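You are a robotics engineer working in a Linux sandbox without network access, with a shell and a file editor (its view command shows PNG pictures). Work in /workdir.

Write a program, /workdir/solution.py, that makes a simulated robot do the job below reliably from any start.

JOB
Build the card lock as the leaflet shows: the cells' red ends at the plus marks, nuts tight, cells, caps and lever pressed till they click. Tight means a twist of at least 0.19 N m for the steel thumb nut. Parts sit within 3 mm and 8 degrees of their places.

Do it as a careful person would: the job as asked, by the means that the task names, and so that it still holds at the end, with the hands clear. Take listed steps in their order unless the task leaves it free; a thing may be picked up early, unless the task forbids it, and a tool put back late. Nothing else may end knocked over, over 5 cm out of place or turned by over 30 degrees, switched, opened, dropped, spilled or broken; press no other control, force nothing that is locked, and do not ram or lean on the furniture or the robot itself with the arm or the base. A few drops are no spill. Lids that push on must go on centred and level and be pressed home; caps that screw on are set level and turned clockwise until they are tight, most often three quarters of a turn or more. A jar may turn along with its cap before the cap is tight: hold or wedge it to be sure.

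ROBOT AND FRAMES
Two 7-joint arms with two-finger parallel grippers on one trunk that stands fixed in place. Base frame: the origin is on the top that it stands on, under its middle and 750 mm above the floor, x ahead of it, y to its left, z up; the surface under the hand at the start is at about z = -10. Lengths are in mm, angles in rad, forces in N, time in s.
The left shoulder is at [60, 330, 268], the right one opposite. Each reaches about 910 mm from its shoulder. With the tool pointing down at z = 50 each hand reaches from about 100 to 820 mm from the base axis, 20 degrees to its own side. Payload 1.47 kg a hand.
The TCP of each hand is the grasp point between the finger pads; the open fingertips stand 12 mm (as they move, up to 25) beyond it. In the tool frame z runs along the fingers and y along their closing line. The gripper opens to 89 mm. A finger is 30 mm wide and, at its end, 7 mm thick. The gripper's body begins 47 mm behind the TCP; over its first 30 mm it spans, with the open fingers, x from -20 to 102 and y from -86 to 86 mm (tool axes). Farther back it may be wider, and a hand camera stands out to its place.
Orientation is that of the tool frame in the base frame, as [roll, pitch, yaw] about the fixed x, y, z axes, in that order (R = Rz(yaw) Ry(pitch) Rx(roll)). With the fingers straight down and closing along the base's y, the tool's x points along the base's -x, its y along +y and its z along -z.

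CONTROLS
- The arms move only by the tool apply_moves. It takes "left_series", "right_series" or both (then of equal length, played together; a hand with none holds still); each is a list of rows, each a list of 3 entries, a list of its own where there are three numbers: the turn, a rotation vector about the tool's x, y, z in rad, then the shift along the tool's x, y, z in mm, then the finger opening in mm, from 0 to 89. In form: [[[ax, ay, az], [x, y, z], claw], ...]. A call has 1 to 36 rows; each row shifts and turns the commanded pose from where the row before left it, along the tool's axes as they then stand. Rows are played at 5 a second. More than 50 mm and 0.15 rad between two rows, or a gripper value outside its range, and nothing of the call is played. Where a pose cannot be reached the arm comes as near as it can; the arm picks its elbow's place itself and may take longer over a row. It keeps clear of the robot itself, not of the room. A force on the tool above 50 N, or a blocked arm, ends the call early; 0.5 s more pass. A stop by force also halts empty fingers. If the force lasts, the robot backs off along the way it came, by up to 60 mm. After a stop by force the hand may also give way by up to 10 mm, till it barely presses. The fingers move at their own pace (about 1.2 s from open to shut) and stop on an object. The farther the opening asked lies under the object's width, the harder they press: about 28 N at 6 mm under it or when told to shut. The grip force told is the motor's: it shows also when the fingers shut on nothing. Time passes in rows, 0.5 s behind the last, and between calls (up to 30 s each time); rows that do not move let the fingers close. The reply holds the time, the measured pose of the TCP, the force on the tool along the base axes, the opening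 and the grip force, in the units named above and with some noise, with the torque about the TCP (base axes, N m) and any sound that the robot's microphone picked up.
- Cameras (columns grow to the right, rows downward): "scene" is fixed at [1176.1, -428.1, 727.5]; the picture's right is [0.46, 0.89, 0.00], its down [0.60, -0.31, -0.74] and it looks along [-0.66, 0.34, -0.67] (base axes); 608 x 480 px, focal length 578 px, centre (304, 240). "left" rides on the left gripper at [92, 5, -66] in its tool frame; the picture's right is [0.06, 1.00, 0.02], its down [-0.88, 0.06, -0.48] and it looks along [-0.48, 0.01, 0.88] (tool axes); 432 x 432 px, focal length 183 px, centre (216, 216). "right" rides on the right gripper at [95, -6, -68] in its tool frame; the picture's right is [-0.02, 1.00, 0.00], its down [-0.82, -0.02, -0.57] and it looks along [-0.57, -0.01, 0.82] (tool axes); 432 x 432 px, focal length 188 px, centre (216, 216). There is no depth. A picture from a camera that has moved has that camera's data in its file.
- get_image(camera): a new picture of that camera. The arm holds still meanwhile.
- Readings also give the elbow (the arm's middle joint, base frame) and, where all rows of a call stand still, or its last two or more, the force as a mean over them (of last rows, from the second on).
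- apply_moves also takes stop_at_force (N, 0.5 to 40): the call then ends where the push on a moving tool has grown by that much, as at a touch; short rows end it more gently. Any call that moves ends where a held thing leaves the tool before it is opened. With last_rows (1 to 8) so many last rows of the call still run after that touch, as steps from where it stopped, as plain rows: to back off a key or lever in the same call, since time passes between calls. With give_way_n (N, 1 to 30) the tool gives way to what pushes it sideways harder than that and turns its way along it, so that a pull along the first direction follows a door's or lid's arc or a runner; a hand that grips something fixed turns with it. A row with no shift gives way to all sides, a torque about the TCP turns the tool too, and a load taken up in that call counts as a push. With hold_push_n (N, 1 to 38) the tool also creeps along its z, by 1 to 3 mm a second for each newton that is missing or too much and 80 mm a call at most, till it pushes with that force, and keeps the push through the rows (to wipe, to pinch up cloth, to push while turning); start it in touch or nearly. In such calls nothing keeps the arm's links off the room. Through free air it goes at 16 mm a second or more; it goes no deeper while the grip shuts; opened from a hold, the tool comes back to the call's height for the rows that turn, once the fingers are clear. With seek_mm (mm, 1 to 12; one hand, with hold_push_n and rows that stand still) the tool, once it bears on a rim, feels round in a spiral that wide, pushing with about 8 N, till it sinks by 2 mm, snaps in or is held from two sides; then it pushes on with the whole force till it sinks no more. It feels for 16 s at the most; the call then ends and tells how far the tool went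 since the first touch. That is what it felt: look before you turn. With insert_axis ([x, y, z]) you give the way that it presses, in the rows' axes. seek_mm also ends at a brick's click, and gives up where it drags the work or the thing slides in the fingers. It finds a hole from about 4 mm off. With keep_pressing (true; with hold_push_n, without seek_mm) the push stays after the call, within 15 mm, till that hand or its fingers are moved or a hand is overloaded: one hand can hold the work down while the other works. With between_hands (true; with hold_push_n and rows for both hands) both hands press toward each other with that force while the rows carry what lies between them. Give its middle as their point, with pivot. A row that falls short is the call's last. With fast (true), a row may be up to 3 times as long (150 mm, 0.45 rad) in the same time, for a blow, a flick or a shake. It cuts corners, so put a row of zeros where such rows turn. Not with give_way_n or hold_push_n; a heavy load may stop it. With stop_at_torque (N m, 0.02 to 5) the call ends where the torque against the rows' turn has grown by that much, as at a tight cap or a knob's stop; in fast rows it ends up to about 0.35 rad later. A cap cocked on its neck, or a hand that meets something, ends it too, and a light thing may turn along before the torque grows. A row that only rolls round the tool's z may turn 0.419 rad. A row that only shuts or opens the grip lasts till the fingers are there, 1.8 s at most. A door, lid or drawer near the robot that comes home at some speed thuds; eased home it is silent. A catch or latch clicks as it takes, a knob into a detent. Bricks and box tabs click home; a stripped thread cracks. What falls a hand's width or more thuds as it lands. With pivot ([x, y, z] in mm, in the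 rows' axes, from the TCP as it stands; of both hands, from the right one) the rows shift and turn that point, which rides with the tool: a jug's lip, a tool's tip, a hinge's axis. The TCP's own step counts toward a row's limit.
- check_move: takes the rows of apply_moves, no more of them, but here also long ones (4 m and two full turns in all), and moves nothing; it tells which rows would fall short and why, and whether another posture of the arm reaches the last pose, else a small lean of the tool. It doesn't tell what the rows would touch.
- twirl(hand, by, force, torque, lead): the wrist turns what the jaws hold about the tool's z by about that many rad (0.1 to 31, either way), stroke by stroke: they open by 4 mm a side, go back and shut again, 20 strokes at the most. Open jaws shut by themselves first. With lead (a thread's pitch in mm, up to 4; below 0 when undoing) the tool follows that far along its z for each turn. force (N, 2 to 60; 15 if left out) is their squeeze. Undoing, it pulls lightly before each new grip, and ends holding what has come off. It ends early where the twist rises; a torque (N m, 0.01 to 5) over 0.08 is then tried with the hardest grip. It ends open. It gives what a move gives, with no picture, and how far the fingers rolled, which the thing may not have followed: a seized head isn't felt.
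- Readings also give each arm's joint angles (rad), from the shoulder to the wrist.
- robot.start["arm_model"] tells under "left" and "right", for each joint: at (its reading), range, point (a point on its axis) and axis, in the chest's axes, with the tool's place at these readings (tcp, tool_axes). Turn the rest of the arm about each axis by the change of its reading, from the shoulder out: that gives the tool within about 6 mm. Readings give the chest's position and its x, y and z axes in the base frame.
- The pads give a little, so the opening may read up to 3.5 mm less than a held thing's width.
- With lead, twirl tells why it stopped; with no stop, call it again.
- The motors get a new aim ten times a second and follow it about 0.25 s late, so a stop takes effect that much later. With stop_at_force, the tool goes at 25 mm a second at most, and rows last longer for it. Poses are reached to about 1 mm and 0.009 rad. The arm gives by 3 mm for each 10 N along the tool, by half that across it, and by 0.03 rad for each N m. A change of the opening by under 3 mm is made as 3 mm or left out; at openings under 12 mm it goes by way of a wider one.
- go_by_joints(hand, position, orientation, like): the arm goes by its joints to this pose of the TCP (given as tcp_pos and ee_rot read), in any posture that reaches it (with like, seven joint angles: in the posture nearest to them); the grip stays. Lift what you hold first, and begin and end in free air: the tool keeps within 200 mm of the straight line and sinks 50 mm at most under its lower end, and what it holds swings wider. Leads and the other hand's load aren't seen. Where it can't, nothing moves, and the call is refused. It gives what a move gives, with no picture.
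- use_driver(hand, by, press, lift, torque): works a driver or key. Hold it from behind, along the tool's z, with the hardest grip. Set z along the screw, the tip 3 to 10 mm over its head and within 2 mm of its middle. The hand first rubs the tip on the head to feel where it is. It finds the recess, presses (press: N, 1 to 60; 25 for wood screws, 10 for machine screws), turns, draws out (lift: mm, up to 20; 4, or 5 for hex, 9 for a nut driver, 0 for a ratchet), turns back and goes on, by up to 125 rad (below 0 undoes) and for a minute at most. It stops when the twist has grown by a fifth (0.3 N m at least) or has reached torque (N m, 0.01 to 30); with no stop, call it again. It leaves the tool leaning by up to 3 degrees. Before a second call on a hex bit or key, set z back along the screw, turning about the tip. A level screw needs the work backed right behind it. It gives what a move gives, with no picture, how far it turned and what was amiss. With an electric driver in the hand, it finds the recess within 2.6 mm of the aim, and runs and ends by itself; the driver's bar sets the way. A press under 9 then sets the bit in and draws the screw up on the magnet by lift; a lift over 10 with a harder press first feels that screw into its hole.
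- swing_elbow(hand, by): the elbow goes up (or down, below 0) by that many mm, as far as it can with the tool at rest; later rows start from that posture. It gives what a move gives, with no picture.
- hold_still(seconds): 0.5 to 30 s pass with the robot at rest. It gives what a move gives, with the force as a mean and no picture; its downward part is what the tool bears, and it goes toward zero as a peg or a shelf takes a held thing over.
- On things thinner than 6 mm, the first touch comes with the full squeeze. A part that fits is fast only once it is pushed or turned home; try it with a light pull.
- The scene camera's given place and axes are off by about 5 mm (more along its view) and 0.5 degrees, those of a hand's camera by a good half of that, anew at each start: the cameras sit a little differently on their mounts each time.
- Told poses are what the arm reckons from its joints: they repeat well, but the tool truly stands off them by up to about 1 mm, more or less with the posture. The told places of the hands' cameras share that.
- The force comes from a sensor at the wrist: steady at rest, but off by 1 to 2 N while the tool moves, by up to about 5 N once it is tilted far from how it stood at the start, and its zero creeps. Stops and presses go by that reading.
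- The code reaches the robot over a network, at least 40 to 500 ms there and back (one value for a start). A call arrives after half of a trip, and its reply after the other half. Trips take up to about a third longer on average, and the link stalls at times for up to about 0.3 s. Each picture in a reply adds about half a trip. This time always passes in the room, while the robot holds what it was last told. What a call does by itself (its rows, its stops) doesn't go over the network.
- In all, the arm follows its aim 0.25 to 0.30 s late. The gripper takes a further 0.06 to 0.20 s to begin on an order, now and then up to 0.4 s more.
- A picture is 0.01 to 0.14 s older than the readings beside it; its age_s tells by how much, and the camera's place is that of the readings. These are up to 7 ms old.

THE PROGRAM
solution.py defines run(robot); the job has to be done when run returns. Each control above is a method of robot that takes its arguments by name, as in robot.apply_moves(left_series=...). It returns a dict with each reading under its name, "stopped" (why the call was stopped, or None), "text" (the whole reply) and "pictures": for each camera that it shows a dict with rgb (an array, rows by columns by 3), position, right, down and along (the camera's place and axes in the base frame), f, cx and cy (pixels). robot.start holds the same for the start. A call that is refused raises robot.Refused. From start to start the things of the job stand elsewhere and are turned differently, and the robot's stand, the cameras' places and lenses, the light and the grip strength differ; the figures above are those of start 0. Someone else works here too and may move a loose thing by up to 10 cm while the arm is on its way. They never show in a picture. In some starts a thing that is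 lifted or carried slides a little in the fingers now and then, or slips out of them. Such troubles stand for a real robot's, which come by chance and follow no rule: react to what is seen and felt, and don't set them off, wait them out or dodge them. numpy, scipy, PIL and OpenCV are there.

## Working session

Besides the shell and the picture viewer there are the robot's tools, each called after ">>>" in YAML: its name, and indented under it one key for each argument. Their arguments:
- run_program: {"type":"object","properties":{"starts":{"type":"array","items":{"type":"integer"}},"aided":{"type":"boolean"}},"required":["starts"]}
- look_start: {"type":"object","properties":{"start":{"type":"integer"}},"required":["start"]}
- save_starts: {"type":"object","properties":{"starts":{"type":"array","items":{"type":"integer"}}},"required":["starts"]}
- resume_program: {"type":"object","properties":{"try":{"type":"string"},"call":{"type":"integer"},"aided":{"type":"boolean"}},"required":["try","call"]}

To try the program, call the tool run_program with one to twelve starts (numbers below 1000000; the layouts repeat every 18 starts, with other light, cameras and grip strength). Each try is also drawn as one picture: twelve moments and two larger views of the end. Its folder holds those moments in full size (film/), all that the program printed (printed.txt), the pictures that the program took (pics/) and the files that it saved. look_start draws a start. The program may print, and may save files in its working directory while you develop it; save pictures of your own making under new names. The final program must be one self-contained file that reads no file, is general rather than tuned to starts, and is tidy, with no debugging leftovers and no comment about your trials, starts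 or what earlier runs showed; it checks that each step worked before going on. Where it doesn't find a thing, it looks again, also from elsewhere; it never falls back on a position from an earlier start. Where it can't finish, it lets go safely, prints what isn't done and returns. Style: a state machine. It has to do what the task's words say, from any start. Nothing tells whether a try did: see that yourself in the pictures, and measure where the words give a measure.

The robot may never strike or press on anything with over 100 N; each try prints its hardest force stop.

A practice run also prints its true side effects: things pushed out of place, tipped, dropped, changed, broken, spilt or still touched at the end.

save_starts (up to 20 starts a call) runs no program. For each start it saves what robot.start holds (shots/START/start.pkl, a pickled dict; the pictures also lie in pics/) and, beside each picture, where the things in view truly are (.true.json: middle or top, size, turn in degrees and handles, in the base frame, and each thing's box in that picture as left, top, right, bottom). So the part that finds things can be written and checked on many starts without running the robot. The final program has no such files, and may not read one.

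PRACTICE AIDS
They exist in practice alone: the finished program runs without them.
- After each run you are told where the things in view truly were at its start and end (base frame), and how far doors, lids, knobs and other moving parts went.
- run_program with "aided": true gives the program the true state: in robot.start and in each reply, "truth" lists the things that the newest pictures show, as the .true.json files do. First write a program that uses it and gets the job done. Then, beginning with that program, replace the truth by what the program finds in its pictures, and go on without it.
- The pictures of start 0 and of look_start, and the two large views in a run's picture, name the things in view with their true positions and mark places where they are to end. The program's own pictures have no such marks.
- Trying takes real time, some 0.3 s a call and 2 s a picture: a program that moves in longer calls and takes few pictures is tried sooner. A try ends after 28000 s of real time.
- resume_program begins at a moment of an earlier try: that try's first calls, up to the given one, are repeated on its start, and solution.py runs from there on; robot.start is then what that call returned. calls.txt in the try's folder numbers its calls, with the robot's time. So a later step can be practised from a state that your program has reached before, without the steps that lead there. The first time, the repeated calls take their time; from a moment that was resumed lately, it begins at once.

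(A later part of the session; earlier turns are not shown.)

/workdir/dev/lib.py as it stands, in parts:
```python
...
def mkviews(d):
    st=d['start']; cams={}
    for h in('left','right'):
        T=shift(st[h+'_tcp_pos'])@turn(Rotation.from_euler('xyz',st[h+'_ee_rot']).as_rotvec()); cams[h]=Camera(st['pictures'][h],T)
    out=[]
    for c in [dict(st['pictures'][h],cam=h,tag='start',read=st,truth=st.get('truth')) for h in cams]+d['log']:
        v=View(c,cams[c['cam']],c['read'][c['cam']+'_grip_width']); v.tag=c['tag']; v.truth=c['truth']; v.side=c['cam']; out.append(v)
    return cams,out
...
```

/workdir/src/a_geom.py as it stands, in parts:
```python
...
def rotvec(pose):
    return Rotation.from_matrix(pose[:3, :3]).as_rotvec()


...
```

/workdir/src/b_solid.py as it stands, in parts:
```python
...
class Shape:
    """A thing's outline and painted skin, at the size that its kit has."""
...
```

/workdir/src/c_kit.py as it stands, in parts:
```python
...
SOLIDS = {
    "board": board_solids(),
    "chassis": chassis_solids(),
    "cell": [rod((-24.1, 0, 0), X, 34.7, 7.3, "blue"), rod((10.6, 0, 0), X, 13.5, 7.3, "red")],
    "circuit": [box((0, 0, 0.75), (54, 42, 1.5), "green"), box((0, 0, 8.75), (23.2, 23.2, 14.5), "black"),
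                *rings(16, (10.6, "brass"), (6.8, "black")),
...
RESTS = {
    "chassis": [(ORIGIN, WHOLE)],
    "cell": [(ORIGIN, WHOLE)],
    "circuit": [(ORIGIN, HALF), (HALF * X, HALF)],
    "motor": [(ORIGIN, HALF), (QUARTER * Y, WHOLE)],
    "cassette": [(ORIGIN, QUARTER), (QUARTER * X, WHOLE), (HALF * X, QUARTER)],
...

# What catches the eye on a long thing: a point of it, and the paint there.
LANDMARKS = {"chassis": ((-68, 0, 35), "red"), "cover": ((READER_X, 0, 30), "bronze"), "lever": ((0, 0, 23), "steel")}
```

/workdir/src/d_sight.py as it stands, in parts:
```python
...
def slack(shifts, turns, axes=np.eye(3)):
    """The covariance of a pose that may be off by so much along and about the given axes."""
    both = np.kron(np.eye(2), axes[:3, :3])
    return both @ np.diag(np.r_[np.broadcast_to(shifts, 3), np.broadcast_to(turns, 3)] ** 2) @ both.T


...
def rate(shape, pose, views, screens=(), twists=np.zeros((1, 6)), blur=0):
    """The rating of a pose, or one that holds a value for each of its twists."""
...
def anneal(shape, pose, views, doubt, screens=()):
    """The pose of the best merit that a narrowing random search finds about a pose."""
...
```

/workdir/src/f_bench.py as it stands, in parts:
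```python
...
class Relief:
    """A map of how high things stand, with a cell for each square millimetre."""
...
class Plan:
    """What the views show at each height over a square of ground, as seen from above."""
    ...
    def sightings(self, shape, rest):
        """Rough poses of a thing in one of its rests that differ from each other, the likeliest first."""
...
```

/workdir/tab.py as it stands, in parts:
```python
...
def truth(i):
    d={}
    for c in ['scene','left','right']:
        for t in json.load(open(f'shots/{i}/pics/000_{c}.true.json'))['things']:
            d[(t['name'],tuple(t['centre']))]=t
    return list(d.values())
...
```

```bash
cd /workdir && cat src/e_arm.py src/f_bench.py
```

```text
# ---------------------------------------------------------------------------
# The arms
# ---------------------------------------------------------------------------

WIDE_OPEN = 89.0
MOST_ROWS = 36
DOWNWARD = turn(np.pi * Y)


class Setback(Exception):
    """A step did not come off."""


class Rig:
    """The robot and its newest readings."""

    def __init__(self, robot):
        self.robot = robot
        self.reply = robot.start
        self.arms = [Arm(self, side) for side in ("left", "right")]

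    def call(self, control, **arguments):
        self.reply = getattr(self.robot, control)(**arguments)
        return self.reply

    def other(self, arm):
        return self.arms[1 - self.arms.index(arm)]


class Chain:
    """An arm's joints. The upper arm is never rolled, which keeps the elbow on top."""

    def __init__(self, start, side):
        model = start["arm_model"][side]
        chest = frame(*start["chest axes"], start["chest position"])
        self.rest, self.limits = np.array(model["at"]), np.array(model["range"])
        self.points = place(chest, model["point"])
        self.axes = unit(np.array(model["axis"]) @ chest[:3, :3].T)
        tool = chest @ frame(*model["tool_axes"], model["tcp"])
        self.tool = shift(tool[:3, 3]) @ turn(rotvec(tool))
        self.shoulder = self.points[0]

    def forward(self, angles):
        """The tool's pose, and a point and the axis of each joint."""
        pose, points, axes = np.eye(4), [], []
        for point, axis, angle in zip(self.points, self.axes, angles - self.rest):
            points.append(pose[:3, :3] @ point + pose[:3, 3])
            axes.append(pose[:3, :3] @ axis)
            step = turn(axis * angle)
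            step[:3, 3] = point - step[:3, :3] @ point
            pose = pose @ step
        return pose @ self.tool, np.array(points), np.array(axes)

    def solve(self, goal, margin=0.06):
        """The joint angles that reach a pose, or None."""
        wrist = place(goal @ inverse(self.tool), self.points[6]) - self.shoulder
        angles = np.array([np.arctan2(wrist[1], wrist[0]) * self.axes[0, 2], 0, 0, 2, 0, 1.2, 0])
        tool, _, axes = self.forward(angles)
        angles[6] = rotvec(goal @ inverse(tool)) @ axes[6]
        for _ in range(30):
            tool, points, axes = self.forward(angles)
            error = np.r_[(goal[:3, 3] - tool[:3, 3]) / 300, rotvec(goal @ inverse(tool))]
            if np.abs(error).max() < 3e-4:
                angles[6] = (angles[6] + np.pi) % (2 * np.pi) - np.pi
                inside = (angles > self.limits[:, 0] + margin) & (angles < self.limits[:, 1] - margin)
                return angles if inside.all() else None
            rates = np.c_[np.cross(axes, tool[:3, 3] - points) / 300, axes].T
            rates[:, 2] = 0
            step = rates.T @ np.linalg.solve(rates @ rates.T + 1e-4 * np.eye(6), error)
            angles = angles + step * min(1, 0.5 / np.abs(step).max())
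        return None


class Arm:
    """One arm with its gripper and camera. Its aim is the pose last commanded."""

    def __init__(self, rig, side):
        self.rig, self.side = rig, side
        self.chain = Chain(rig.robot.start, side)
        self.aim = self.pose
        self.opening = min(WIDE_OPEN, max(0.0, self.width))
        self.camera = Camera(rig.robot.start["pictures"][side], self.pose)

    def reading(self, name):
        return np.array(self.rig.reply[f"{self.side}_{name}"], float)

    @property
    def pose(self):
        return shift(self.reading("tcp_pos")) @ turn(Rotation.from_euler("xyz", self.reading("ee_rot")).as_rotvec())

    @property
    def width(self):
        return float(self.reading("grip_width"))

    def look(self):
        picture = self.rig.robot.get_image(camera=self.side)["pictures"][self.side]
        return View(picture, self.camera, self.width)

    def rows(self, goal, step=30.0, twist=0.12):
        """The rows that lead straight from the aim to a pose."""
        change = inverse(self.aim) @ goal
        whole = rotvec(change)
        count = int(max(length(change[:3, 3]) / step, length(whole) / twist) - 1e-6) + 1
        return [[(whole / count).tolist(), (change[:3, 3] @ turn(whole * n / count)[:3, :3] / count).tolist(),
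                 self.opening] for n in range(count)]

    def play(self, rows, **options):
        """Plays rows; tells whether they ran to their end."""
        for first in range(0, len(rows), MOST_ROWS):
            series = {f"{self.side}_series": rows[first:first + MOST_ROWS]}
            if self.rig.call("apply_moves", **series, **options)["stopped"]:
                return False
        return True

    def still(self, count):
        return [[[0, 0, 0], [0, 0, 0], self.opening]] * count

    def glide(self, goal, step=30.0, **options):
        """Goes straight to a pose; tells whether it got there unhindered."""
        arrived = self.play(self.rows(goal, step), **options)
        self.aim = goal if arrived else self.pose
        return arrived

    def grip(self, opening):
        self.opening = float(np.clip(opening, 0, WIDE_OPEN))
        self.play(self.still(1))

    def jump(self, goal, angles):
        """Goes to a pose by the joints."""
        orientation = Rotation.from_matrix(goal[:3, :3]).as_euler("xyz")
        reply = self.rig.call("go_by_joints", hand=self.side, position=goal[:3, 3].tolist(),
                              orientation=orientation.tolist(), like=angles.tolist())
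        self.aim = self.pose if reply["stopped"] else goal
        return not reply["stopped"]


# ---------------------------------------------------------------------------
# What lies where
# ---------------------------------------------------------------------------

NEAREST_X = 70


class Relief:
    """A map of how high things stand, with a cell for each square millimetre."""
    CORNER, SIZE = np.array([-200, -900]), np.array([1400, 1800])

    def __init__(self, heights):
        self.heights = np.full(self.SIZE, heights, np.float32)
        self.widened = {}

    def patch(self, points):
        """The window of the map about some points, and its cells' places."""
        low, high = (np.clip(np.round(end[:2]).astype(int) - self.CORNER, 0, self.SIZE - 1)
                     for end in (np.min(points, axis=0), np.max(points, axis=0)))
        window = np.s_[low[0]:high[0] + 1, low[1]:high[1] + 1]
        return self.heights[window], np.mgrid[window].transpose(1, 2, 0) + self.CORNER

    def stamp(self, shape, pose):
        extent = place(pose, corners(shape.low, shape.high))
        heights, cells = self.patch(extent)
        inward, top, depth = inverse(pose), extent[:, 2].max() + 1, np.ptp(extent[:, 2]) + 2
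        for row, line in zip(heights, cells):
            starts = np.c_[line, np.full(len(line), top)]
            shares = shape.meets(place(inward, starts), place(inward, starts - depth * Z))
            row[:] = np.where(shares < 1, np.maximum(row, top - depth * shares), row)

    def under(self, points, margin=0):
        """The greatest height within a margin of each point."""
        if margin not in self.widened:
            kernel = cv2.getStructuringElement(cv2.MORPH_ELLIPSE, (2 * margin + 1,) * 2)
            self.widened[margin] = cv2.dilate(self.heights, kernel)
        cells = np.clip(np.round(points[..., :2]).astype(int) - self.CORNER, 0, self.SIZE - 1)
        return self.widened[margin][cells[..., 0], cells[..., 1]]

    def headroom(self, points, margin):
        return (points[:, 2] - self.under(points, margin)).min()


def nearest_views(views, point, screens, most):
    showing = [view for view in views if view.shows(point[None], screens)[0]]
    return sorted(showing, key=lambda view: length(view.eye - point))[:most]


class Plan:
    """What the views show at each height over a square of ground, as seen from above."""
    STOREY = 5.0

    def __init__(self, views, middle, reach, ground, screens, cell=1.5):
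        self.views, self.cell = views, cell
        line = np.arange(-reach, reach, cell)
        cells = np.dstack(np.meshgrid(middle[0] + line, middle[1] + line))
        heights = ground.under(cells)
        self.points = np.dstack([cells, blurred(heights, 8 / cell)]).astype(np.float32)
        self.on_board = heights > ground.heights.min()
        rise, run = np.gradient(self.points[..., 2], cell)
        self.border = doubled(np.dstack([-rise, run])) * ramp(np.hypot(rise, run), 0.05, 0.2)[..., None]
        self.masks = [view.mask(screens) for view in views]
        self.storeys = {}
        self.layers = {}

    def storey(self, number):
        """The colours, the grain and the upright edges at one height, mostly from the nearest views."""
        if number not in self.storeys:
            points = self.points + np.float32(number * self.STOREY * Z)
            sums = np.zeros(points.shape[:2] + (7,), np.float32)
            for view, mask in zip(self.views, self.masks):
                rays = np.float32(view.eye) - points
                weights = (200 * rays[..., 2] / np.einsum("ijk,ijk->ij", rays, rays)) ** 3
                x, y, wide, high = cv2.boundingRect((weights > 0.012).astype(np.uint8))
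                if wide:
                    window = np.s_[y:y + high, x:x + wide]
                    pixels = view.project(points[window])
                    image = sample(view.layer("colour"), pixels)
                    lines, border = grain(image), self.border[window]
                    lines -= np.maximum((lines * border).sum(2, keepdims=True), 0) * border
                    upright = (lines * doubled(rays[window][..., :2])).sum(2)
                    found = np.dstack([image, lines, upright, np.ones_like(upright)])
                    sums[window] += (weights[window] * sample(mask, pixels, cv2.INTER_NEAREST))[..., None] * found
            sums[points[..., 0] < NEAREST_X] = 0
            self.storeys[number] = sums / (sums[..., 6:] + np.float32([1e-6] * 3 + [0.02] * 4))
        return self.storeys[number]

    def layer(self, name, height, stride):
        """One measure at one height. Steel tells nothing off the board, where the table is as grey."""
        key = name, round(height / self.STOREY), stride
        if key not in self.layers:
            storey = self.storey(key[1])
            if name in ("cos", "sin", "upright"):
                layer = storey[..., 3 + ("cos", "sin", "upright").index(name)]
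            else:
                layer = likeness(storey[..., :3], name) * storey[..., 6] * (self.on_board | (name != "steel"))
            self.layers[key] = blurred(layer, 0.4 * stride + 0.2)[::stride, ::stride].copy()
        return self.layers[key]

    def merits(self, shape, attitude, stride):
        """A map of the merit of a thing that lies on the ground in some attitude."""
        above = place(inverse(attitude), 1e4 * Z)
        points, tangents = shape.outline(above, 200)
        terms = []
        for point, run, weight in zip(place(attitude, points), tangents @ attitude[:3, :3].T, balanced(tangents)):
            if abs(run[2]) > 0.8:
                terms.append(("upright", point, weight))
            else:
                terms += zip(("cos", "sin"), (point, point), weight * doubled(run[None, :2])[0])
        shows = ~shape.hides(shape.skin, above)
        for n, paint in enumerate(shape.paints):
            patch = thinned(shape.skin[shows & (shape.patches == n)], 24)
            terms += [(paint, point, PW / len(shape.paints) / len(patch)) for point in place(attitude, patch)]
        size, rim = len(self.points[::stride]), int(shape.radius / self.cell / stride) + 2
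        total = np.zeros((size + 2 * rim,) * 2, np.float32)
        for name, point, weight in terms:
            x, y = rim - np.round(point[:2] / self.cell / stride).astype(int)
            total[y:y + size, x:x + size] += np.float32(weight) * self.layer(name, point[2], stride)
        return total[rim:-rim, rim:-rim]

    def sightings(self, shape, rest):
        """Rough poses of a thing in one of its rests that differ from each other, the likeliest first."""
        tip, period = rest
        stride = round((4.5 if shape.radius > 50 else 3 if period else 1.5) / self.cell)
        peaks = []
        for yaw in fan(int(period * np.clip(shape.radius / 5, 2.5, 16)) + 1, period):
            attitude = turn(yaw * Z) @ turn(tip) @ shift(-shape.middle)
            attitude[2, 3] -= place(attitude, shape.edges)[:, 2].min()
            merits = self.merits(shape, attitude, stride)
            rows, columns = np.nonzero((merits == cv2.dilate(merits, np.ones((9, 9)))) & (merits > 0.03))
            for n in np.argsort(merits[rows, columns])[-12:]:
                peaks.append((merits[rows[n], columns[n]], self.points[stride * rows[n], stride * columns[n]], attitude))
        taken = []
        for _, spot, attitude in sorted(peaks, key=lambda peak: -peak[0]):
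            if all(length(spot - other) > shape.radius or (period > 4 and np.vdot(attitude[:3, :3], lie[:3, :3]) < 1)
                   for other, lie in taken):
                taken.append((spot, attitude))
                yield shift(spot) @ attitude


@dataclass(eq=False)
class Part:
    kind: str
    shape: Shape
    pose: np.ndarray
    rating: Rating = None
    built_in: bool = False

    @property
    def middle(self):
        return place(self.pose, self.shape.middle)


class Bench:
    """The board with the chassis, and the parts found so far."""

    def __init__(self, pose, scale, columns):
        self.pose, self.scale = pose, scale
        self.shapes = {kind: Shape(solids, scale) for kind, solids in SOLIDS.items()}
        self.parts = []
        self.ground = Relief(pose[2, 3] + TABLE_TOP * scale)
        self.ground.stamp(Shape(SOLIDS["board"][:1], scale), pose)
        self.fixtures = [(Shape([solid], scale), pose) for solid in SOLIDS["chassis"][:1] + SOLIDS["board"][1:4]]
        for x, y in columns:
            foot = shift(x, y, pose[2, 3] + TABLE_TOP * scale)
            self.fixtures += [(Shape([rod(ORIGIN, Z, 300, 52, "steel")]), foot),
                              (Shape([box(2 * Z, (156, 156, 4), "black") if y else rod(ORIGIN, Z, 50, 58, "steel")]), foot)]
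        leaflet = shift(0, 152 * scale, TABLE_TOP) @ turn(0.94 * X)
        self.fixtures.append((Shape([box((0, 170, -2), (600, 340, 4), "steel")], scale), pose @ leaflet))
        self.fixed = Relief(self.ground.heights)
        for shape, where in self.fixtures + [(Shape([solid], scale), pose)
                                             for solid in SOLIDS["chassis"] + SOLIDS["board"][4:] if not solid.flat]:
            self.fixed.stamp(shape, where)

    def screens(self, but=None):
        return self.fixtures + [(part.shape, part.pose) for part in self.parts if part is not but]

    def relief(self, but=None):
        relief = Relief(self.fixed.heights)
        for part in self.parts:
            if part is not but:
                relief.stamp(part.shape, part.pose)
        return relief

    def vacant(self, shape, pose):
        """Whether a thing at this pose would be clear of all that is known."""
        points = place(pose, thinned(shape.hull, 200))
        return all((other.gap(place(inverse(where), points)) < 1).mean() < 0.2 for other, where in self.screens())

    def bedded(self, shape, pose):
        """A level pose, tilted as the thing would lie across the board's edge."""
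        points = place(pose, thinned(shape.hull, 200))
        middle = points.mean(0)
        ground = self.ground.under(points)
        if not 0.1 < np.mean(ground > self.pose[2, 3] - 5) < 0.65:
            return shift((np.median(ground) - points[:, 2].min()) * Z) @ pose
        slope = np.linalg.lstsq(points[:, :2] - middle[:2], ground - ground.mean(), rcond=None)[0]
        pose = swing(pose, arc(Z, unit(np.r_[-slope, 1])), middle)
        return shift(-self.ground.headroom(place(pose, shape.hull), 0) * Z) @ pose

    @staticmethod
    def leeway(shape, pose, relief):
        """How far a rough pose may be off: on even ground a thing lies flat."""
        under = thinned(place(pose, shape.hull), 300)[:, None, :2] + lattice(4, 4)
        tilt = min(0.25, 7 / shape.radius)
        if np.ptp(relief.under(under)) < 1:
            return slack((1.5, 1.5, 0.4), (0.012, 0.012, tilt / 2))
        return slack(2.5, (tilt, tilt, tilt / 2))

    def plan(self, views, middle=None, reach=480):
        middle = place(self.pose, -70 * Y) if middle is None else middle
        return Plan(views, middle, reach, self.ground, self.screens())

    def search(self, kind, plan, most=7):
        """The places where a plan's views show something like a thing, the likeliest first."""
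        shape, screens, relief = self.shapes[kind], self.screens(), self.relief()
        rough = []
        for n, rest in enumerate(RESTS[kind]):
            poses = (self.bedded(shape, pose) for pose in plan.sightings(shape, rest))
            rough += itertools.islice((pose for pose in poses if self.vacant(shape, pose)), most - 3 * (n > 0))
        found = []
        for pose in rough:
            views = nearest_views(plan.views, place(pose, shape.middle) + 6 * Z, screens, 4)
            doubt = self.leeway(shape, pose, relief)
            pose = fit(shape, anneal(shape, pose, views, doubt, screens), views, doubt / 4, (1.2, 1, 0.8), screens)
            if self.vacant(shape, pose):
                found.append(Part(kind, shape, pose, rate(shape, pose, views, screens)))
        return sorted(found, key=lambda part: -part.rating.merit)
```

```bash
cd /workdir && cat dev/lib.py dev/t3.py dev/t2.py dev/tsearch.py; cat mont.py
```

```text
import glob,pickle,time,sys
for _f in sorted(glob.glob('/workdir/src/*.py')): exec(compile(open(_f).read(),_f,'exec'))
np.set_printoptions(precision=2,suppress=True,linewidth=200)
NAMES={'lock cell':'cell','reader circuit':'circuit','clutch motor':'motor','spring cassette':'cassette','square spindle':'spindle','bronze lock cover':'cover','steel thumb nut':'nut','round reader cap':'cap','green signal lens':'lens','door lever':'lever','lock chassis':'chassis'}
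def mkviews(d):
    st=d['start']; cams={}
    for h in('left','right'):
        T=shift(st[h+'_tcp_pos'])@turn(Rotation.from_euler('xyz',st[h+'_ee_rot']).as_rotvec()); cams[h]=Camera(st['pictures'][h],T)
    out=[]
    for c in [dict(st['pictures'][h],cam=h,tag='start',read=st,truth=st.get('truth')) for h in cams]+d['log']:
        v=View(c,cams[c['cam']],c['read'][c['cam']+'_grip_width']); v.tag=c['tag']; v.truth=c['truth']; v.side=c['cam']; out.append(v)
    return cams,out
def draw(v,items,size=300,pad=6,text='',whole=False,gamma=.7):
    uvs=[v.outline(s,T)[1] for s,T in items]
    uv=uvs[0] if uvs else []
    if whole or not len(uv): lo=np.zeros(2);hi=lo+432
    else: lo=uv.min(0)-pad;hi=uv.max(0)+pad
    m=(lo+hi)/2; k=size/(hi-lo).max(); lo=m-size/2/k
    im=cv2.warpAffine(v.image[...,::-1],np.array([[k,0,-k*lo[0]],[0,k,-k*lo[1]]]),(size,size),flags=cv2.INTER_CUBIC); im=(255*np.clip(im/255.,0,1)**gamma).astype(np.uint8)
    for n,uv in enumerate(uvs):
        for u in (uv-lo)*k: cv2.circle(im,tuple((u*16).astype(int)),10 if k>2 else 2,[(255,0,255),(0,255,255),(255,255,0)][n%3],-1,cv2.LINE_AA,4)
    cv2.putText(im,text,(2,12),0,.4,(0,0,0),3);cv2.putText(im,text,(2,12),0,.4,(255,255,255),1)
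    return im
def sheet(ims,cols,name='/workdir/v/a.png'):
    H=max(i.shape[0] for i in ims);W=max(i.shape[1] for i in ims)
    ims=[cv2.copyMakeBorder(i,0,H-i.shape[0],0,W-i.shape[1],0) for i in ims]
    while len(ims)%cols: ims.append(ims[0]*0)
    cv2.imwrite(name,np.vstack([np.hstack(ims[i:i+cols]) for i in range(0,len(ims),cols)]))
def truths(views):
    d={}
    for v in views:
        for t in v.truth or []: d[(t['name'],tuple(t['centre']))]=t
    return list(d.values())
def load10(n):
    cams,V=mkviews(pickle.load(open(f'/workdir/runs/010_start{n}/log.pkl','rb')))
    T,s,fx=pickle.load(open('/workdir/dev/cal10.pkl','rb'))[n]
    for h in cams: cams[h].fix=fx[h]
    for v in V: v.align()
    return cams,V,T,s
S10=[0,1,3,4,5,6,7,8,11,13,15,17]
import pickle
np.set_printoptions(precision=2,suppress=True,linewidth=200)
class Camera:
    def __init__(s,p,tool): s.mount=inverse(tool)@frame(p['right'],p['down'],p['along'],p['position'])
LOG=[]
def snap(rig,a,tag):
    r=rig.robot.get_image(camera=a.side); c=r['pictures'][a.side]
    LOG.append(dict(c,tag=tag,cam=a.side,read={k:v for k,v in rig.reply.items() if k not in('pictures','text','truth','arm_model')},truth=r.get('truth')))
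def jump(a,T):
    q=a.chain.solve(T)
    if q is None: return False
    try: a.jump(T,q)
    except a.rig.robot.Refused as e: return False
    if a.rig.reply['stopped']: print(a.rig.reply['stopped'])
    return True
def eyepose(a,target,dist,slant,yaw,lean):
    R=turn(Z*yaw)@DOWNWARD
    return shift(target+dist*(np.cos(slant)*Z+np.sin(slant)*R[:3,0]))@R@turn(Y*lean)@shift(-a.camera.mount[:3,3])

def run(robot):
    rig=Rig(robot); L,R=rig.arms
    def park(a):
        s=np.sign(a.chain.shoulder[1]); jump(a,shift(330,s*480,300)@turn(Z*(np.pi+s*.5))@DOWNWARD)
    park(R)
    d=turn(Z*-.35)[:3,0]; side=np.cross(Z,d)
    for a in (L,R):
      for tilt in (0,.2,.4):
        for yaw in (np.pi,np.pi/2,-np.pi/2):
            out=''
            for r in (185,165,145,125,105):
                T=shift(np.array([60,330,30])+r*d)@turn(side*tilt)@turn(Z*(yaw-.35))@DOWNWARD
                U=T@shift(0,0,-90); q=a.chain.solve(U)
                out+=f' {r}:'
                if q is None: out+='ik'; continue
                out+='J' if jump(a,U) else 'j'
                t=robot.check_move(**{a.side+'_series':a.rows(T,50,.3)})['text']
                out+=('C' if 'every' in t else 'c')+f'{q[3]:.2f}'
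                if 'every' not in t: last=t
            print(a.side,tilt,round(yaw,1),out)
      print(last)
      s=np.sign(a.chain.shoulder[1]); jump(a,shift(200,s*600,300)@turn(Z*(np.pi+s*1.1))@DOWNWARD)
import pickle
np.set_printoptions(precision=2,suppress=True,linewidth=200)
class Camera:
    def __init__(s,p,tool): s.mount=inverse(tool)@frame(p['right'],p['down'],p['along'],p['position'])
LOG=[]
def snap(rig,a,tag):
    r=rig.robot.get_image(camera=a.side); c=r['pictures'][a.side]
    LOG.append(dict(c,tag=tag,cam=a.side,read={k:v for k,v in rig.reply.items() if k not in('pictures','text','truth','arm_model')},truth=r.get('truth')))
def jump(a,T):
    q=a.chain.solve(T)
    if q is None: return False
    try: a.jump(T,q)
    except a.rig.robot.Refused as e: print('refused',a.side,T[:3,3],e); return False
    if a.rig.reply['stopped']: print(a.rig.reply['stopped'])
    return True
def eyepose(a,target,dist,slant,yaw,lean):
    R=turn(Z*yaw)@DOWNWARD
    return shift(target+dist*(np.cos(slant)*Z+np.sin(slant)*R[:3,0]))@R@turn(Y*lean)@shift(-a.camera.mount[:3,3])
def run(robot):
    rig=Rig(robot); L,R=rig.arms
    ch=[t for t in robot.start['truth'] if t['name']=='lock chassis'][0]
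    C=shift(*ch['centre'][:2],ch['foot_top_z'][0])@turn(Z*np.radians(ch['yaw']))
    def park(a):
        s=np.sign(a.chain.shoulder[1]); jump(a,shift(330,s*480,300)@turn(Z*(np.pi+s*.5))@DOWNWARD)
    park(R)
    st=[place(C,[x,y,0]) for x in(-270,-90,90,270) for y in(-190,20)]
    for a in (L,R):
        def az(p): d=p-a.chain.shoulder; return np.arctan2(d[1],d[0])
        c=place(C,[0,0,33])
        for yaw,sl,lean in((-.5,.35,0),(-1.8,.0,.4),(-3.14,.6,-.3),(-4.5,.3,0),(-5.7,.0,.4)):
            if jump(a,eyepose(a,c,200,sl,az(c)+yaw,lean)): snap(rig,a,'chassis')
        for p in st:
            if length(p-a.chain.shoulder)<length(p-rig.other(a).chain.shoulder):
                if any(jump(a,eyepose(a,p,260,sl,az(p)+yaw,lean)) for yaw,sl,lean in((-3.14,.05,.2),(-3.14,0,0),(-2,.2,0),(-.5,.2,0))): snap(rig,a,'survey')
                else: print('no view',p)
        park(a)
    pickle.dump(dict(start=robot.start,log=LOG),open('log.pkl','wb'))
exec(open('/workdir/dev/lib.py').read())
REF=pickle.load(open('dev/ref10.pkl','rb'))
for n in map(int,sys.argv[1:]):
    cams,V,C,s=load10(n); t=time.time(); B=Bench(C,s,[(60,330),(60,-330),(0,0)]); out=f'{n} {time.time()-t:.0f}s'
    for k,cnt in dict(cover=1,circuit=1,cassette=1,cap=1,cell=4,motor=1,lens=1,lever=1,nut=2,spindle=1).items():
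        t=time.time()
        if k in('cover','lever'): PL=B.plan(V)
        F=B.search(k,PL); R=[T for kk,T in REF[n] if kk==k]; got=0; out+=f' |{k[:4]}'
        for p in F:
            if not B.vacant(p.shape,p.pose): continue
            d=min(length(p.middle-place(T,p.shape.middle)) for T in R); T=min(R,key=lambda T:length(p.middle-place(T,p.shape.middle)))
            ax=0 if k in('cell','cover') else 2; an=np.degrees(length(arc(T[:3,ax],p.pose[:3,ax])))
            if got==cnt: out+=f' ({p.rating.merit*100:.0f})'; break
            out+=f' {p.rating.merit*100:.0f}'+(f'!!{d:.0f}' if d>3 else '')+(f'!a{an:.0f}' if an>12 else ''); B.parts.append(p); got+=1
        out+=' MISS'*(cnt-got)+(f' {time.time()-t:.0f}s' if time.time()-t>8 else '')
    print(out,flush=True)
import sys,cv2,numpy as np,glob,os
# usage: mont.py out cols scale rot files...
out,cols,sc,rot=sys.argv[1],int(sys.argv[2]),float(sys.argv[3]),sys.argv[4]
crop=os.environ.get('CROP')
ims=[]
for f in sys.argv[5:]:
    im=cv2.imread(f)
    if crop:
        a=[int(x) for x in crop.split(',')]; im=im[a[1]:a[3],a[0]:a[2]]
    if 'r' in rot: im=im[::-1,::-1]
    if 'g' in rot: im=(255*(im/255.)**0.6).astype(np.uint8)
    im=cv2.resize(im,None,fx=sc,fy=sc,interpolation=cv2.INTER_CUBIC if sc>1 else cv2.INTER_AREA)
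    cv2.putText(im,os.path.basename(f)[:-4],(3,14),0,0.5,(0,255,255),1)
    ims.append(im)
H=max(i.shape[0] for i in ims);W=max(i.shape[1] for i in ims)
ims=[cv2.copyMakeBorder(i,0,H-i.shape[0],0,W-i.shape[1],0) for i in ims]
while len(ims)%cols: ims.append(ims[0]*0)
cv2.imwrite(out,np.vstack([np.hstack(ims[i:i+cols]) for i in range(0,len(ims),cols)]))
```

View /workdir/start0/pics/000_scene.png

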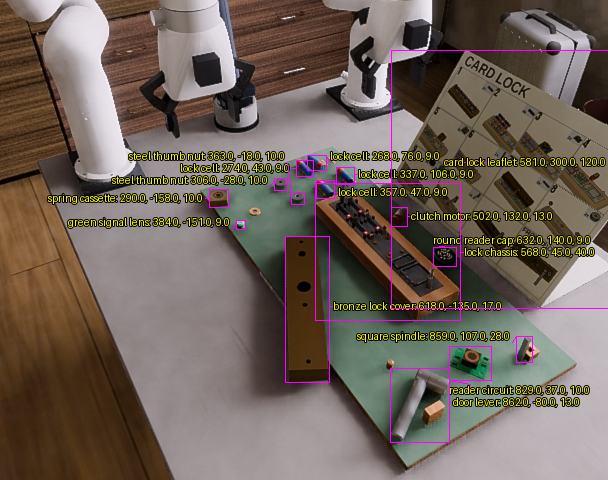

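```bash
cd /workdir && export OMP_NUM_THREADS=1 && python -c "
import pickle
d=pickle.load(open('runs/010_start17/log.pkl','rb'))
for t in d['start']['truth']: print({k:v for k,v in t.items() if k not in('box','boxes')})
print(d['start'].keys())
print(d['start']['arm_model']['left'])
"; ls runs/010_start17 runs/010_start17/film; tail -30 runs/010_start17/printed.txt; cat dev/t1.py | head -70
```

```text
{'name': 'spring cassette', 'centre': [389.0, -228.0, 10.0], 'size': [35.0, 35.0, 15.0], 'yaw': 41.0, 'tilt': 0, 'foot_top_z': [2.0, 18.0]}
{'name': 'square spindle', 'centre': [420.0, -335.0, 27.0], 'size': [8.0, 8.0, 50.0], 'yaw': -24.0, 'tilt': 0, 'foot_top_z': [2.0, 53.0]}
{'name': 'clutch motor', 'centre': [498.0, 3.0, 13.0], 'size': [15.0, 35.0, 21.0], 'yaw': -63.0, 'tilt': 0, 'foot_top_z': [2.0, 23.0]}
{'name': 'reader circuit', 'centre': [315.0, -316.0, 10.0], 'size': [52.0, 41.0, 15.0], 'yaw': 30.0, 'tilt': 0, 'foot_top_z': [2.0, 18.0]}
{'name': 'bronze lock cover', 'centre': [190.0, -69.0, 15.0], 'size': [280.0, 56.0, 29.0], 'yaw': -85.0, 'tilt': 11, 'foot_top_z': [-9.0, 39.0]}
{'name': 'lock cell', 'centre': [525.0, 236.0, 9.0], 'size': [49.0, 14.0, 14.0], 'yaw': 90.0, 'tilt': 15, 'foot_top_z': [1.0, 18.0]}
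{'name': 'lock cell', 'centre': [498.0, 162.0, 9.0], 'size': [49.0, 14.0, 14.0], 'yaw': -95.0, 'tilt': 15, 'foot_top_z': [1.0, 18.0]}
{'name': 'lock cell', 'centre': [465.0, 239.0, 9.0], 'size': [49.0, 14.0, 14.0], 'yaw': 83.0, 'tilt': 15, 'foot_top_z': [1.0, 18.0]}
{'name': 'lock cell', 'centre': [441.0, 168.0, 9.0], 'size': [49.0, 14.0, 14.0], 'yaw': 82.0, 'tilt': 15, 'foot_top_z': [1.0, 18.0]}
{'name': 'steel thumb nut', 'centre': [431.0, 294.0, 10.0], 'size': [25.0, 25.0, 14.0], 'yaw': -9.0, 'tilt': 0, 'foot_top_z': [2.0, 17.0]}
{'name': 'steel thumb nut', 'centre': [370.0, 208.0, 10.0], 'size': [25.0, 25.0, 14.0], 'yaw': 106.0, 'tilt': 0, 'foot_top_z': [2.0, 17.0]}
{'name': 'round reader cap', 'centre': [305.0, 332.0, -3.0], 'size': [39.0, 39.0, 14.0], 'yaw': 125.0, 'tilt': 0, 'foot_top_z': [-9.0, 4.0]}
{'name': 'green signal lens', 'centre': [332.0, 227.0, 9.0], 'size': [15.0, 15.0, 14.0], 'yaw': 63.0, 'tilt': 0, 'foot_top_z': [2.0, 16.0]}
{'name': 'door lever', 'centre': [255.0, -274.0, 25.0], 'size': [23.0, 116.0, 44.0], 'yaw': -5.0, 'tilt': 0, 'foot_top_z': [2.0, 47.0]}
{'name': 'lock chassis', 'centre': [408.0, -38.0, 40.0], 'size': [309.0, 87.0, 74.0], 'yaw': -95.0, 'tilt': 0, 'foot_top_z': [2.0, 77.0]}
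{'name': 'card lock leaflet', 'centre': [656.0, -58.0, 124.0], 'size': [423.0, 194.0, 268.0], 'yaw': -99.0, 'tilt': 0, 'foot_top_z': [-9.0, 258.0]}
dict_keys(['stopped', 'text', 'time_s', 'left_tcp_pos', 'left_ee_rot', 'left_ft_force', 'left_ft_torque', 'left_grip_width', 'left_grip_force', 'left_joint angles', 'left_elbow', 'right_tcp_pos', 'right_ee_rot', 'right_ft_force', 'right_ft_torque', 'right_grip_width', 'right_grip_force', 'right_joint angles', 'right_elbow', 'chest position', 'chest axes', 'truth', 'pictures', 'arm_model'])
{'at': [1.26222, -0.43843, -0.74089, 2.14204, -0.29897, 1.34251, -2.50193], 'range': [[-3.05433, 3.05433], [-2.02458, 2.05949], [-3.05433, 3.05433], [-0.05236, 3.15905], [-3.05433, 3.05433], [-1.65806, 3.10669], [-3.05433, 3.05433]], 'point': [[60.0, 330.0, 0.0], [60.0, 330.0, 0.0], [22.2, 448.5, 265.3], [66.6, 425.9, 281.8], [361.3, 234.9, 276.5], [361.3, 234.9, 276.5], [422.3, 189.5, 179.5]], 'axis': [[0.0, 0.0, -1.0], [0.9528, 0.3036, 0.0], [0.1289, -0.4045, -0.9054], [0.5175, 0.8063, -0.2866], [-0.7813, 0.5818, 0.226], [0.5973, 0.802, 0.0004], [-0.0005, -0.0001, 1.0]], 'slides': [False, False, False, False, False, False, False], 'tcp': [422.3, 189.5, 29.7], 'tool_axes': [[-1.0, 0.0004, -0.0005], [0.0004, 1.0, 0.0001], [0.0005, 0.0001, -1.0]]}
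runs/010_start17:
calls.txt
film
film.png
log.pkl
pics
printed.txt
solution.py

runs/010_start17/film:
00_0s.png
01_10s.png
02_15s.png
03_21s.png
04_26s.png
05_33s.png
06_39s.png
07_44s.png
08_49s.png
09_55s.png
10_63s.png
11_65s.png
refused left [163.37 285.95 196.5 ] it found no way there; nothing moved
refused right [ 113.05 -318.01  198.8 ] it found no way there; nothing moved
refused right [ 193.34 -325.45  193.62] it found no way there; nothing moved
import pickle
np.set_printoptions(precision=2,suppress=True,linewidth=200)
class Camera:
    def __init__(s,p,tool): s.mount=inverse(tool)@frame(p['right'],p['down'],p['along'],p['position'])
LOG=[]
def snap(rig,a,tag):
    r=rig.robot.get_image(camera=a.side); c=r['pictures'][a.side]
    LOG.append(dict(c,tag=tag,cam=a.side,read={k:v for k,v in rig.reply.items() if k not in('pictures','text','truth','arm_model')},truth=r.get('truth')))
def jump(a,T):
    q=a.chain.solve(T)
    if q is None: print('no ik',a.side,T[:3,3]); return False
    t=a.rig.reply['time_s']
    try: a.jump(T,q)
    except a.rig.robot.Refused as e: print('refused',a.side,T[:3,3],e); return False
    print(a.side,T[:3,3],a.pose[:3,3]-T[:3,3],rotvec(a.pose@inverse(T))*1000,np.abs(a.reading('joint angles')-q).max().round(2),round(a.rig.reply['time_s']-t,1)); return True
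def camat(a,target,along,dist,down=-Z):
    along=unit(np.array(along,float)); d=unit(down-along*(along@down))
    T=frame(np.cross(d,along),d,along,np.array(target)-dist*along)@inverse(a.camera.mount)
    return shift(T[:3,3])@turn(rotvec(T))
def run(robot):
    rig=Rig(robot); L,R=rig.arms
    P=np.array([330,-150,130.])
    jump(L,shift(260,480,300)@turn(Z*-2.5)@DOWNWARD)
    jump(R,shift(P)@turn(Z*-np.pi/2)@DOWNWARD)
    jump(L,camat(L,P+[0,0,30],[0,-1,-0.35],230))
    for w in (89,58,36,14,0):
        R.grip(w); snap(rig,L,'front'); snap(rig,R,'own')
    for d in (0.3,0.6,0.9,1.2): jump(R,shift(P+[d,0,0])@turn(Z*(-np.pi/2+d/100))@DOWNWARD)
    jump(R,shift(P)@turn(Z*-np.pi)@DOWNWARD); snap(rig,L,'side')
    jump(R,shift(P)@turn(Z*np.pi/2)@DOWNWARD); snap(rig,L,'back')
    # handover poses
    H=np.array([330,0,170.])
    jump(L,shift(330,200,250)@turn(-X*np.pi/4)@DOWNWARD)
    R.grip(18);L.grip(50)
    jump(R,shift(H+[50,0,0])@turn(X*np.pi/4)@turn(Z*np.pi)@DOWNWARD@shift(0,0,-18))
    G=shift(H)@turn(-X*np.pi/4)@DOWNWARD
    jump(L,G@shift(0,0,-80)); snap(rig,L,'hand'); snap(rig,R,'hand')
    print(robot.check_move(left_series=L.rows(G@shift(0,0,-10),10))['text'])
    L.glide(G@shift(0,0,-10),5,stop_at_force=4); print(rig.reply['text'][:300], (inverse(G)@L.pose)[:3,3]); snap(rig,L,'hand'); snap(rig,R,'hand')
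    robot.get_image(camera='scene')
    pickle.dump(LOG,open('log.pkl','wb'))
```

```bash
cd /workdir && python mont.py v/a.png 2 0.9 - shots/17/pics/000_scene.png shots/2/pics/000_scene.png shots/17/pics/000_left.png shots/17/pics/000_right.png; cat tab.py
```

```text
import json,pickle,numpy as np,sys
def truth(i):
    d={}
    for c in ['scene','left','right']:
        for t in json.load(open(f'shots/{i}/pics/000_{c}.true.json'))['things']:
            d[(t['name'],tuple(t['centre']))]=t
    return list(d.values())
if __name__=='__main__':
  T={int(i):truth(i) for i in sys.argv[1:]}
  names=sorted({t['name'] for i in T for t in T[i]})
  for n in names:
    print(n)
    for i in T:
        L=[t for t in T[i] if t['name']==n]
        print('  ',i,' | '.join(f"{[int(x) for x in t['centre']]} y{int(t['yaw'])} t{t['tilt']}" for t in L), [int(x) for x in L[0]['size']] if L else '', [int(x) for x in L[0]['foot_top_z']] if L else '')
```

View /workdir/v/a.png

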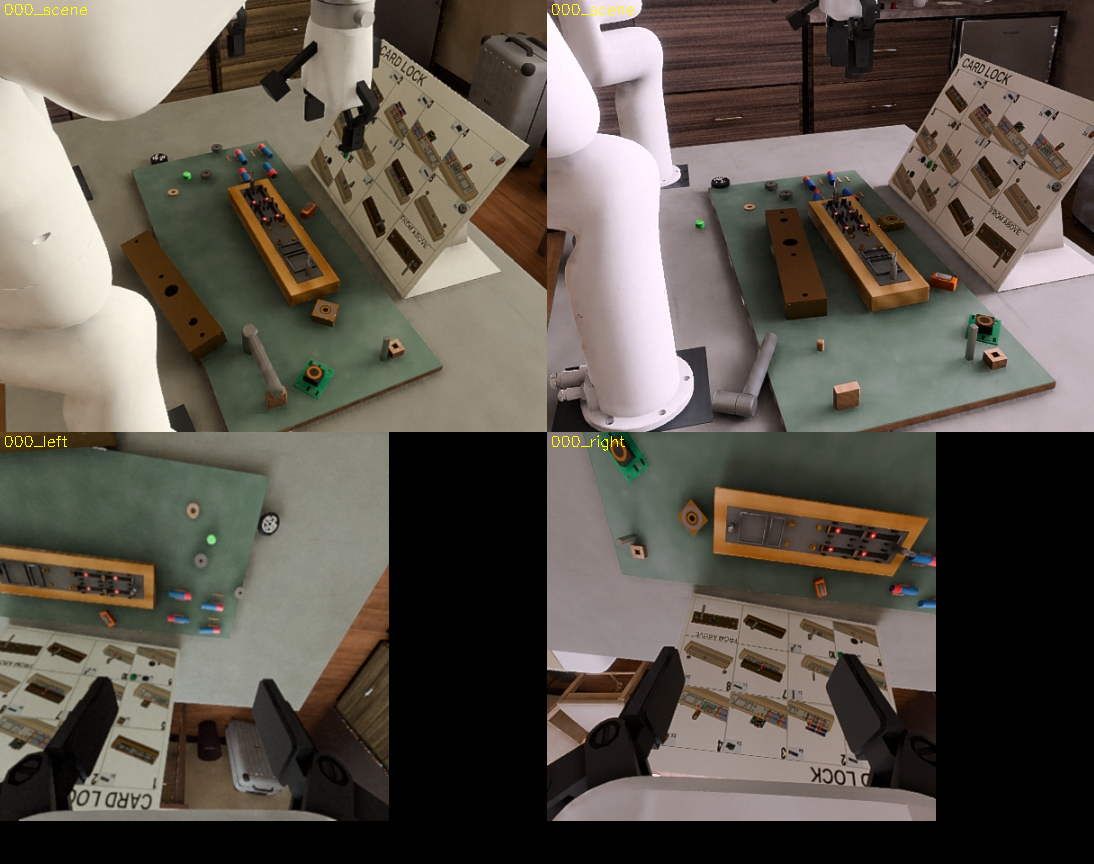

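```bash
cd /workdir && export OMP_NUM_THREADS=1 && sed -i 's#PW / len(shape.paints)#0.3 / len(shape.paints)#' src/f_bench.py && python - <<'E'
import re
s=open('src/c_kit.py').read()
s=s[:s.index('# What catches the eye')]
open('src/c_kit.py','w').write(s+'\n')
E
cat > dev/tch.py <<'E'
exec(open('/workdir/dev/lib.py').read())
sys.path.insert(0,'/workdir'); from tab import truth
def spot_chassis(views):
    shape = Shape(SOLIDS["chassis"], 0.96)
    plan = Plan(views, (450, 0), 450, Relief(2.0), [])
    doubt = slack((4, 4, 6), (1e-4, 1e-4, 0.03))
    poses = [anneal(shape, anneal(shape,pose, views, doubt),views,doubt/4) for pose in itertools.islice(plan.sightings(shape, RESTS["chassis"][0]), 3)]
    return sorted([(rate(shape,p,views,blur=1).merit,n,p) for n,p in enumerate(poses)],key=lambda x:-x[0])
for n in map(int,sys.argv[1:]):
    cams,V=mkviews(dict(start=pickle.load(open(f'shots/{n}/start.pkl','rb')),log=[]))
    ch=[t for t in truth(n) if t['name']=='lock chassis'][0]; t=time.time()
    F=spot_chassis(V)
    print(n,f'{time.time()-t:.1f}s',' | '.join(f"{m:.2f} #{k} {(p[:3,3]-[*ch['centre'][:2],ch['foot_top_z'][0]]).round()} {(np.degrees(rotvec(p)[2])-ch['yaw']+180)%360-180:.0f}" for m,k,p in F),flush=True)
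E
(python dev/tch.py $(seq 0 2 36) > /tmp/a.txt &  python dev/tch.py $(seq 1 2 35) > /tmp/b.txt; wait); cat /tmp/a.txt /tmp/b.txt
```

```text
0 4.4s 0.23 #0 [-4. -1.  2.] -0 | -0.01 #2 [-134.  200.  -19.] 166 | -0.02 #1 [-87.  -6.   4.] -179
2 4.4s 0.23 #0 [1. 2. 0.] -0 | -0.01 #1 [-90.  99. -35.] -105 | -0.03 #2 [-52. 110. -16.] 154
4 4.4s 0.25 #0 [-1. -0.  3.] 0 | 0.09 #1 [ 1.  5. -6.] -180 | -0.03 #2 [-17. 171. -28.] 180
6 4.3s 0.26 #0 [-5.  7. 10.] -0 | -0.02 #1 [-13. 112.   1.] 167 | -0.03 #2 [-76. 120.  -9.] -103
8 4.2s 0.21 #0 [-1.  2.  2.] 0 | 0.03 #2 [  -7. -132.  -12.] 179 | 0.02 #1 [ 7. 75. -6.] 180
10 4.4s 0.26 #0 [ 4.  2. -6.] -0 | 0.05 #1 [ -1.  81. -11.] -180 | -0.04 #2 [-88. -62.   5.] -95
12 4.6s 0.22 #0 [-1.  2. -4.] 0 | -0.02 #1 [-18. 133.  -4.] -176 | -0.05 #2 [  8. 180. -26.] -13
14 4.5s 0.19 #0 [ 1. -0. -6.] 1 | -0.00 #1 [-7. 77. -7.] -179 | -0.07 #2 [-125. -106.   -2.] -6
16 4.6s 0.24 #0 [  5.   6. -11.] -0 | -0.00 #1 [-25. 110.  -6.] 180 | -0.01 #2 [-94. 101. -17.] 91
18 4.6s 0.22 #0 [-3. -3.  8.] -0 | -0.01 #1 [-119.   -8.    9.] 179 | -0.04 #2 [  56. -194.   -1.] -28
20 4.6s 0.26 #0 [-3.  3.  9.] 0 | -0.02 #1 [-77. 129. -17.] -180 | -0.03 #2 [160. 230. -17.] -169
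22 4.4s 0.26 #0 [-0.  2. -0.] 0 | 0.09 #1 [ 1.  6. -9.] -180 | -0.03 #2 [-16. 168. -25.] 178
24 4.5s 0.25 #0 [ 3. -0.  2.] -0 | 0.04 #1 [ 16. 112.   1.] 180 | -0.02 #2 [-97. -95. -16.] -98
26 4.5s 0.17 #0 [ 2.  1. -4.] 1 | 0.06 #1 [ 5. -0. -4.] 180 | -0.03 #2 [-129.  123.    2.] 178
28 4.5s 0.22 #0 [ 1.  1. -5.] 1 | 0.00 #2 [ 15. -85. -26.] 180 | 0.00 #1 [-32.  94.  -6.] 178
30 4.4s 0.15 #0 [ 4.  6. -2.] 0 | -0.03 #2 [-175.  -18.    3.] -6 | -0.04 #1 [-35. 106. -11.] 178
32 4.4s 0.20 #0 [-1. -1. -0.] 0 | -0.00 #1 [-7. 75. -2.] -180 | -0.04 #2 [-130. -136.   -3.] -180
34 4.4s 0.27 #0 [ 1.  3. -6.] -0 | 0.06 #1 [ -3. 115.  -5.] 180 | 0.01 #2 [  3. -79.  -6.] 179
36 4.4s 0.24 #0 [-8.  1.  1.] -0 | 0.01 #1 [-86.  -3.   2.] -180 | -0.01 #2 [-61. 176. -11.] -2
1 4.4s 0.20 #0 [-1.  3. -1.] 1 | -0.04 #1 [-23. 125. -20.] 179 | -0.06 #2 [-160.  -81.  -13.] 13
3 4.3s 0.20 #0 [-1. -2.  1.] 1 | -0.04 #1 [-27. 103. -14.] 177 | -0.04 #2 [-226.  -89.  -26.] -4
5 4.4s 0.22 #0 [1. 1. 2.] -0 | 0.02 #2 [ -0. -38.   6.] 180 | 0.01 #1 [ -9. 112.   3.] -172
7 4.4s 0.20 #0 [-5.  4.  3.] -0 | -0.04 #2 [-228.   44.  -21.] -174 | -0.04 #1 [-13.  91. -11.] 162
9 4.2s 0.19 #0 [6. 2. 3.] -0 | 0.03 #1 [ 16. 117.  -1.] -180 | 0.01 #2 [ -5. -86.   1.] 180
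11 4.3s 0.23 #0 [ 3.  5. -1.] -0 | -0.01 #1 [-37. 129.  -5.] -180 | -0.04 #2 [-127.  -30.  -16.] -179
13 4.5s 0.23 #0 [-2.  7. -3.] 0 | 0.06 #1 [-6. 82. -2.] -179 | -0.04 #2 [ 190. -119.   -6.] 14
15 4.7s 0.22 #0 [ -1.   6. -10.] -0 | 0.03 #1 [ 3. 81. -9.] -180 | -0.01 #2 [201.  18.   8.] 170
17 4.6s 0.28 #0 [-6.  4.  8.] -0 | 0.05 #1 [  4. 116.   7.] 179 | -0.03 #2 [-24. -50.  -6.] 170
19 4.8s 0.19 #0 [-2.  0.  4.] 2 | -0.04 #1 [-30. 110.  -4.] 180 | -0.05 #2 [-178.   -1.  -29.] -166
21 4.5s 0.22 #0 [-1.  1. -2.] 0 | -0.00 #1 [  1.  99. -24.] -180 | -0.05 #2 [-236.  -40.   -7.] -10
23 4.4s 0.19 #0 [  3.   4. -22.] -1 | 0.01 #1 [ -3. 115.  -4.] -175 | -0.04 #2 [96. 95. -3.] 91
25 4.5s 0.21 #0 [4. 2. 0.] -0 | 0.01 #2 [  7. -35. -11.] -180 | -0.01 #1 [-24. 134.   1.] 176
27 4.4s 0.32 #0 [3. 1. 0.] 0 | 0.09 #1 [ 12. 113.   2.] -180 | -0.03 #2 [-92. -44.  -9.] -95
29 4.4s 0.26 #0 [-4.  6. -2.] -0 | 0.08 #1 [-16. 121.  -4.] 180 | -0.04 #2 [-13. -54. -10.] 170
31 4.5s 0.12 #0 [  3.   9. -11.] 0 | -0.05 #2 [-213. -165.  -10.] -7 | -0.07 #1 [-19. 114.  -8.] -169
33 4.5s 0.21 #0 [ 2.  4. -5.] -0 | -0.00 #1 [-16.  92. -22.] 179 | -0.03 #2 [-201.   54.   -6.] -16
35 4.4s 0.28 #0 [-2. -1.  1.] -1 | 0.03 #2 [-11. -84.   6.] 179 | 0.00 #1 [-16. 113.  -5.] 179
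```

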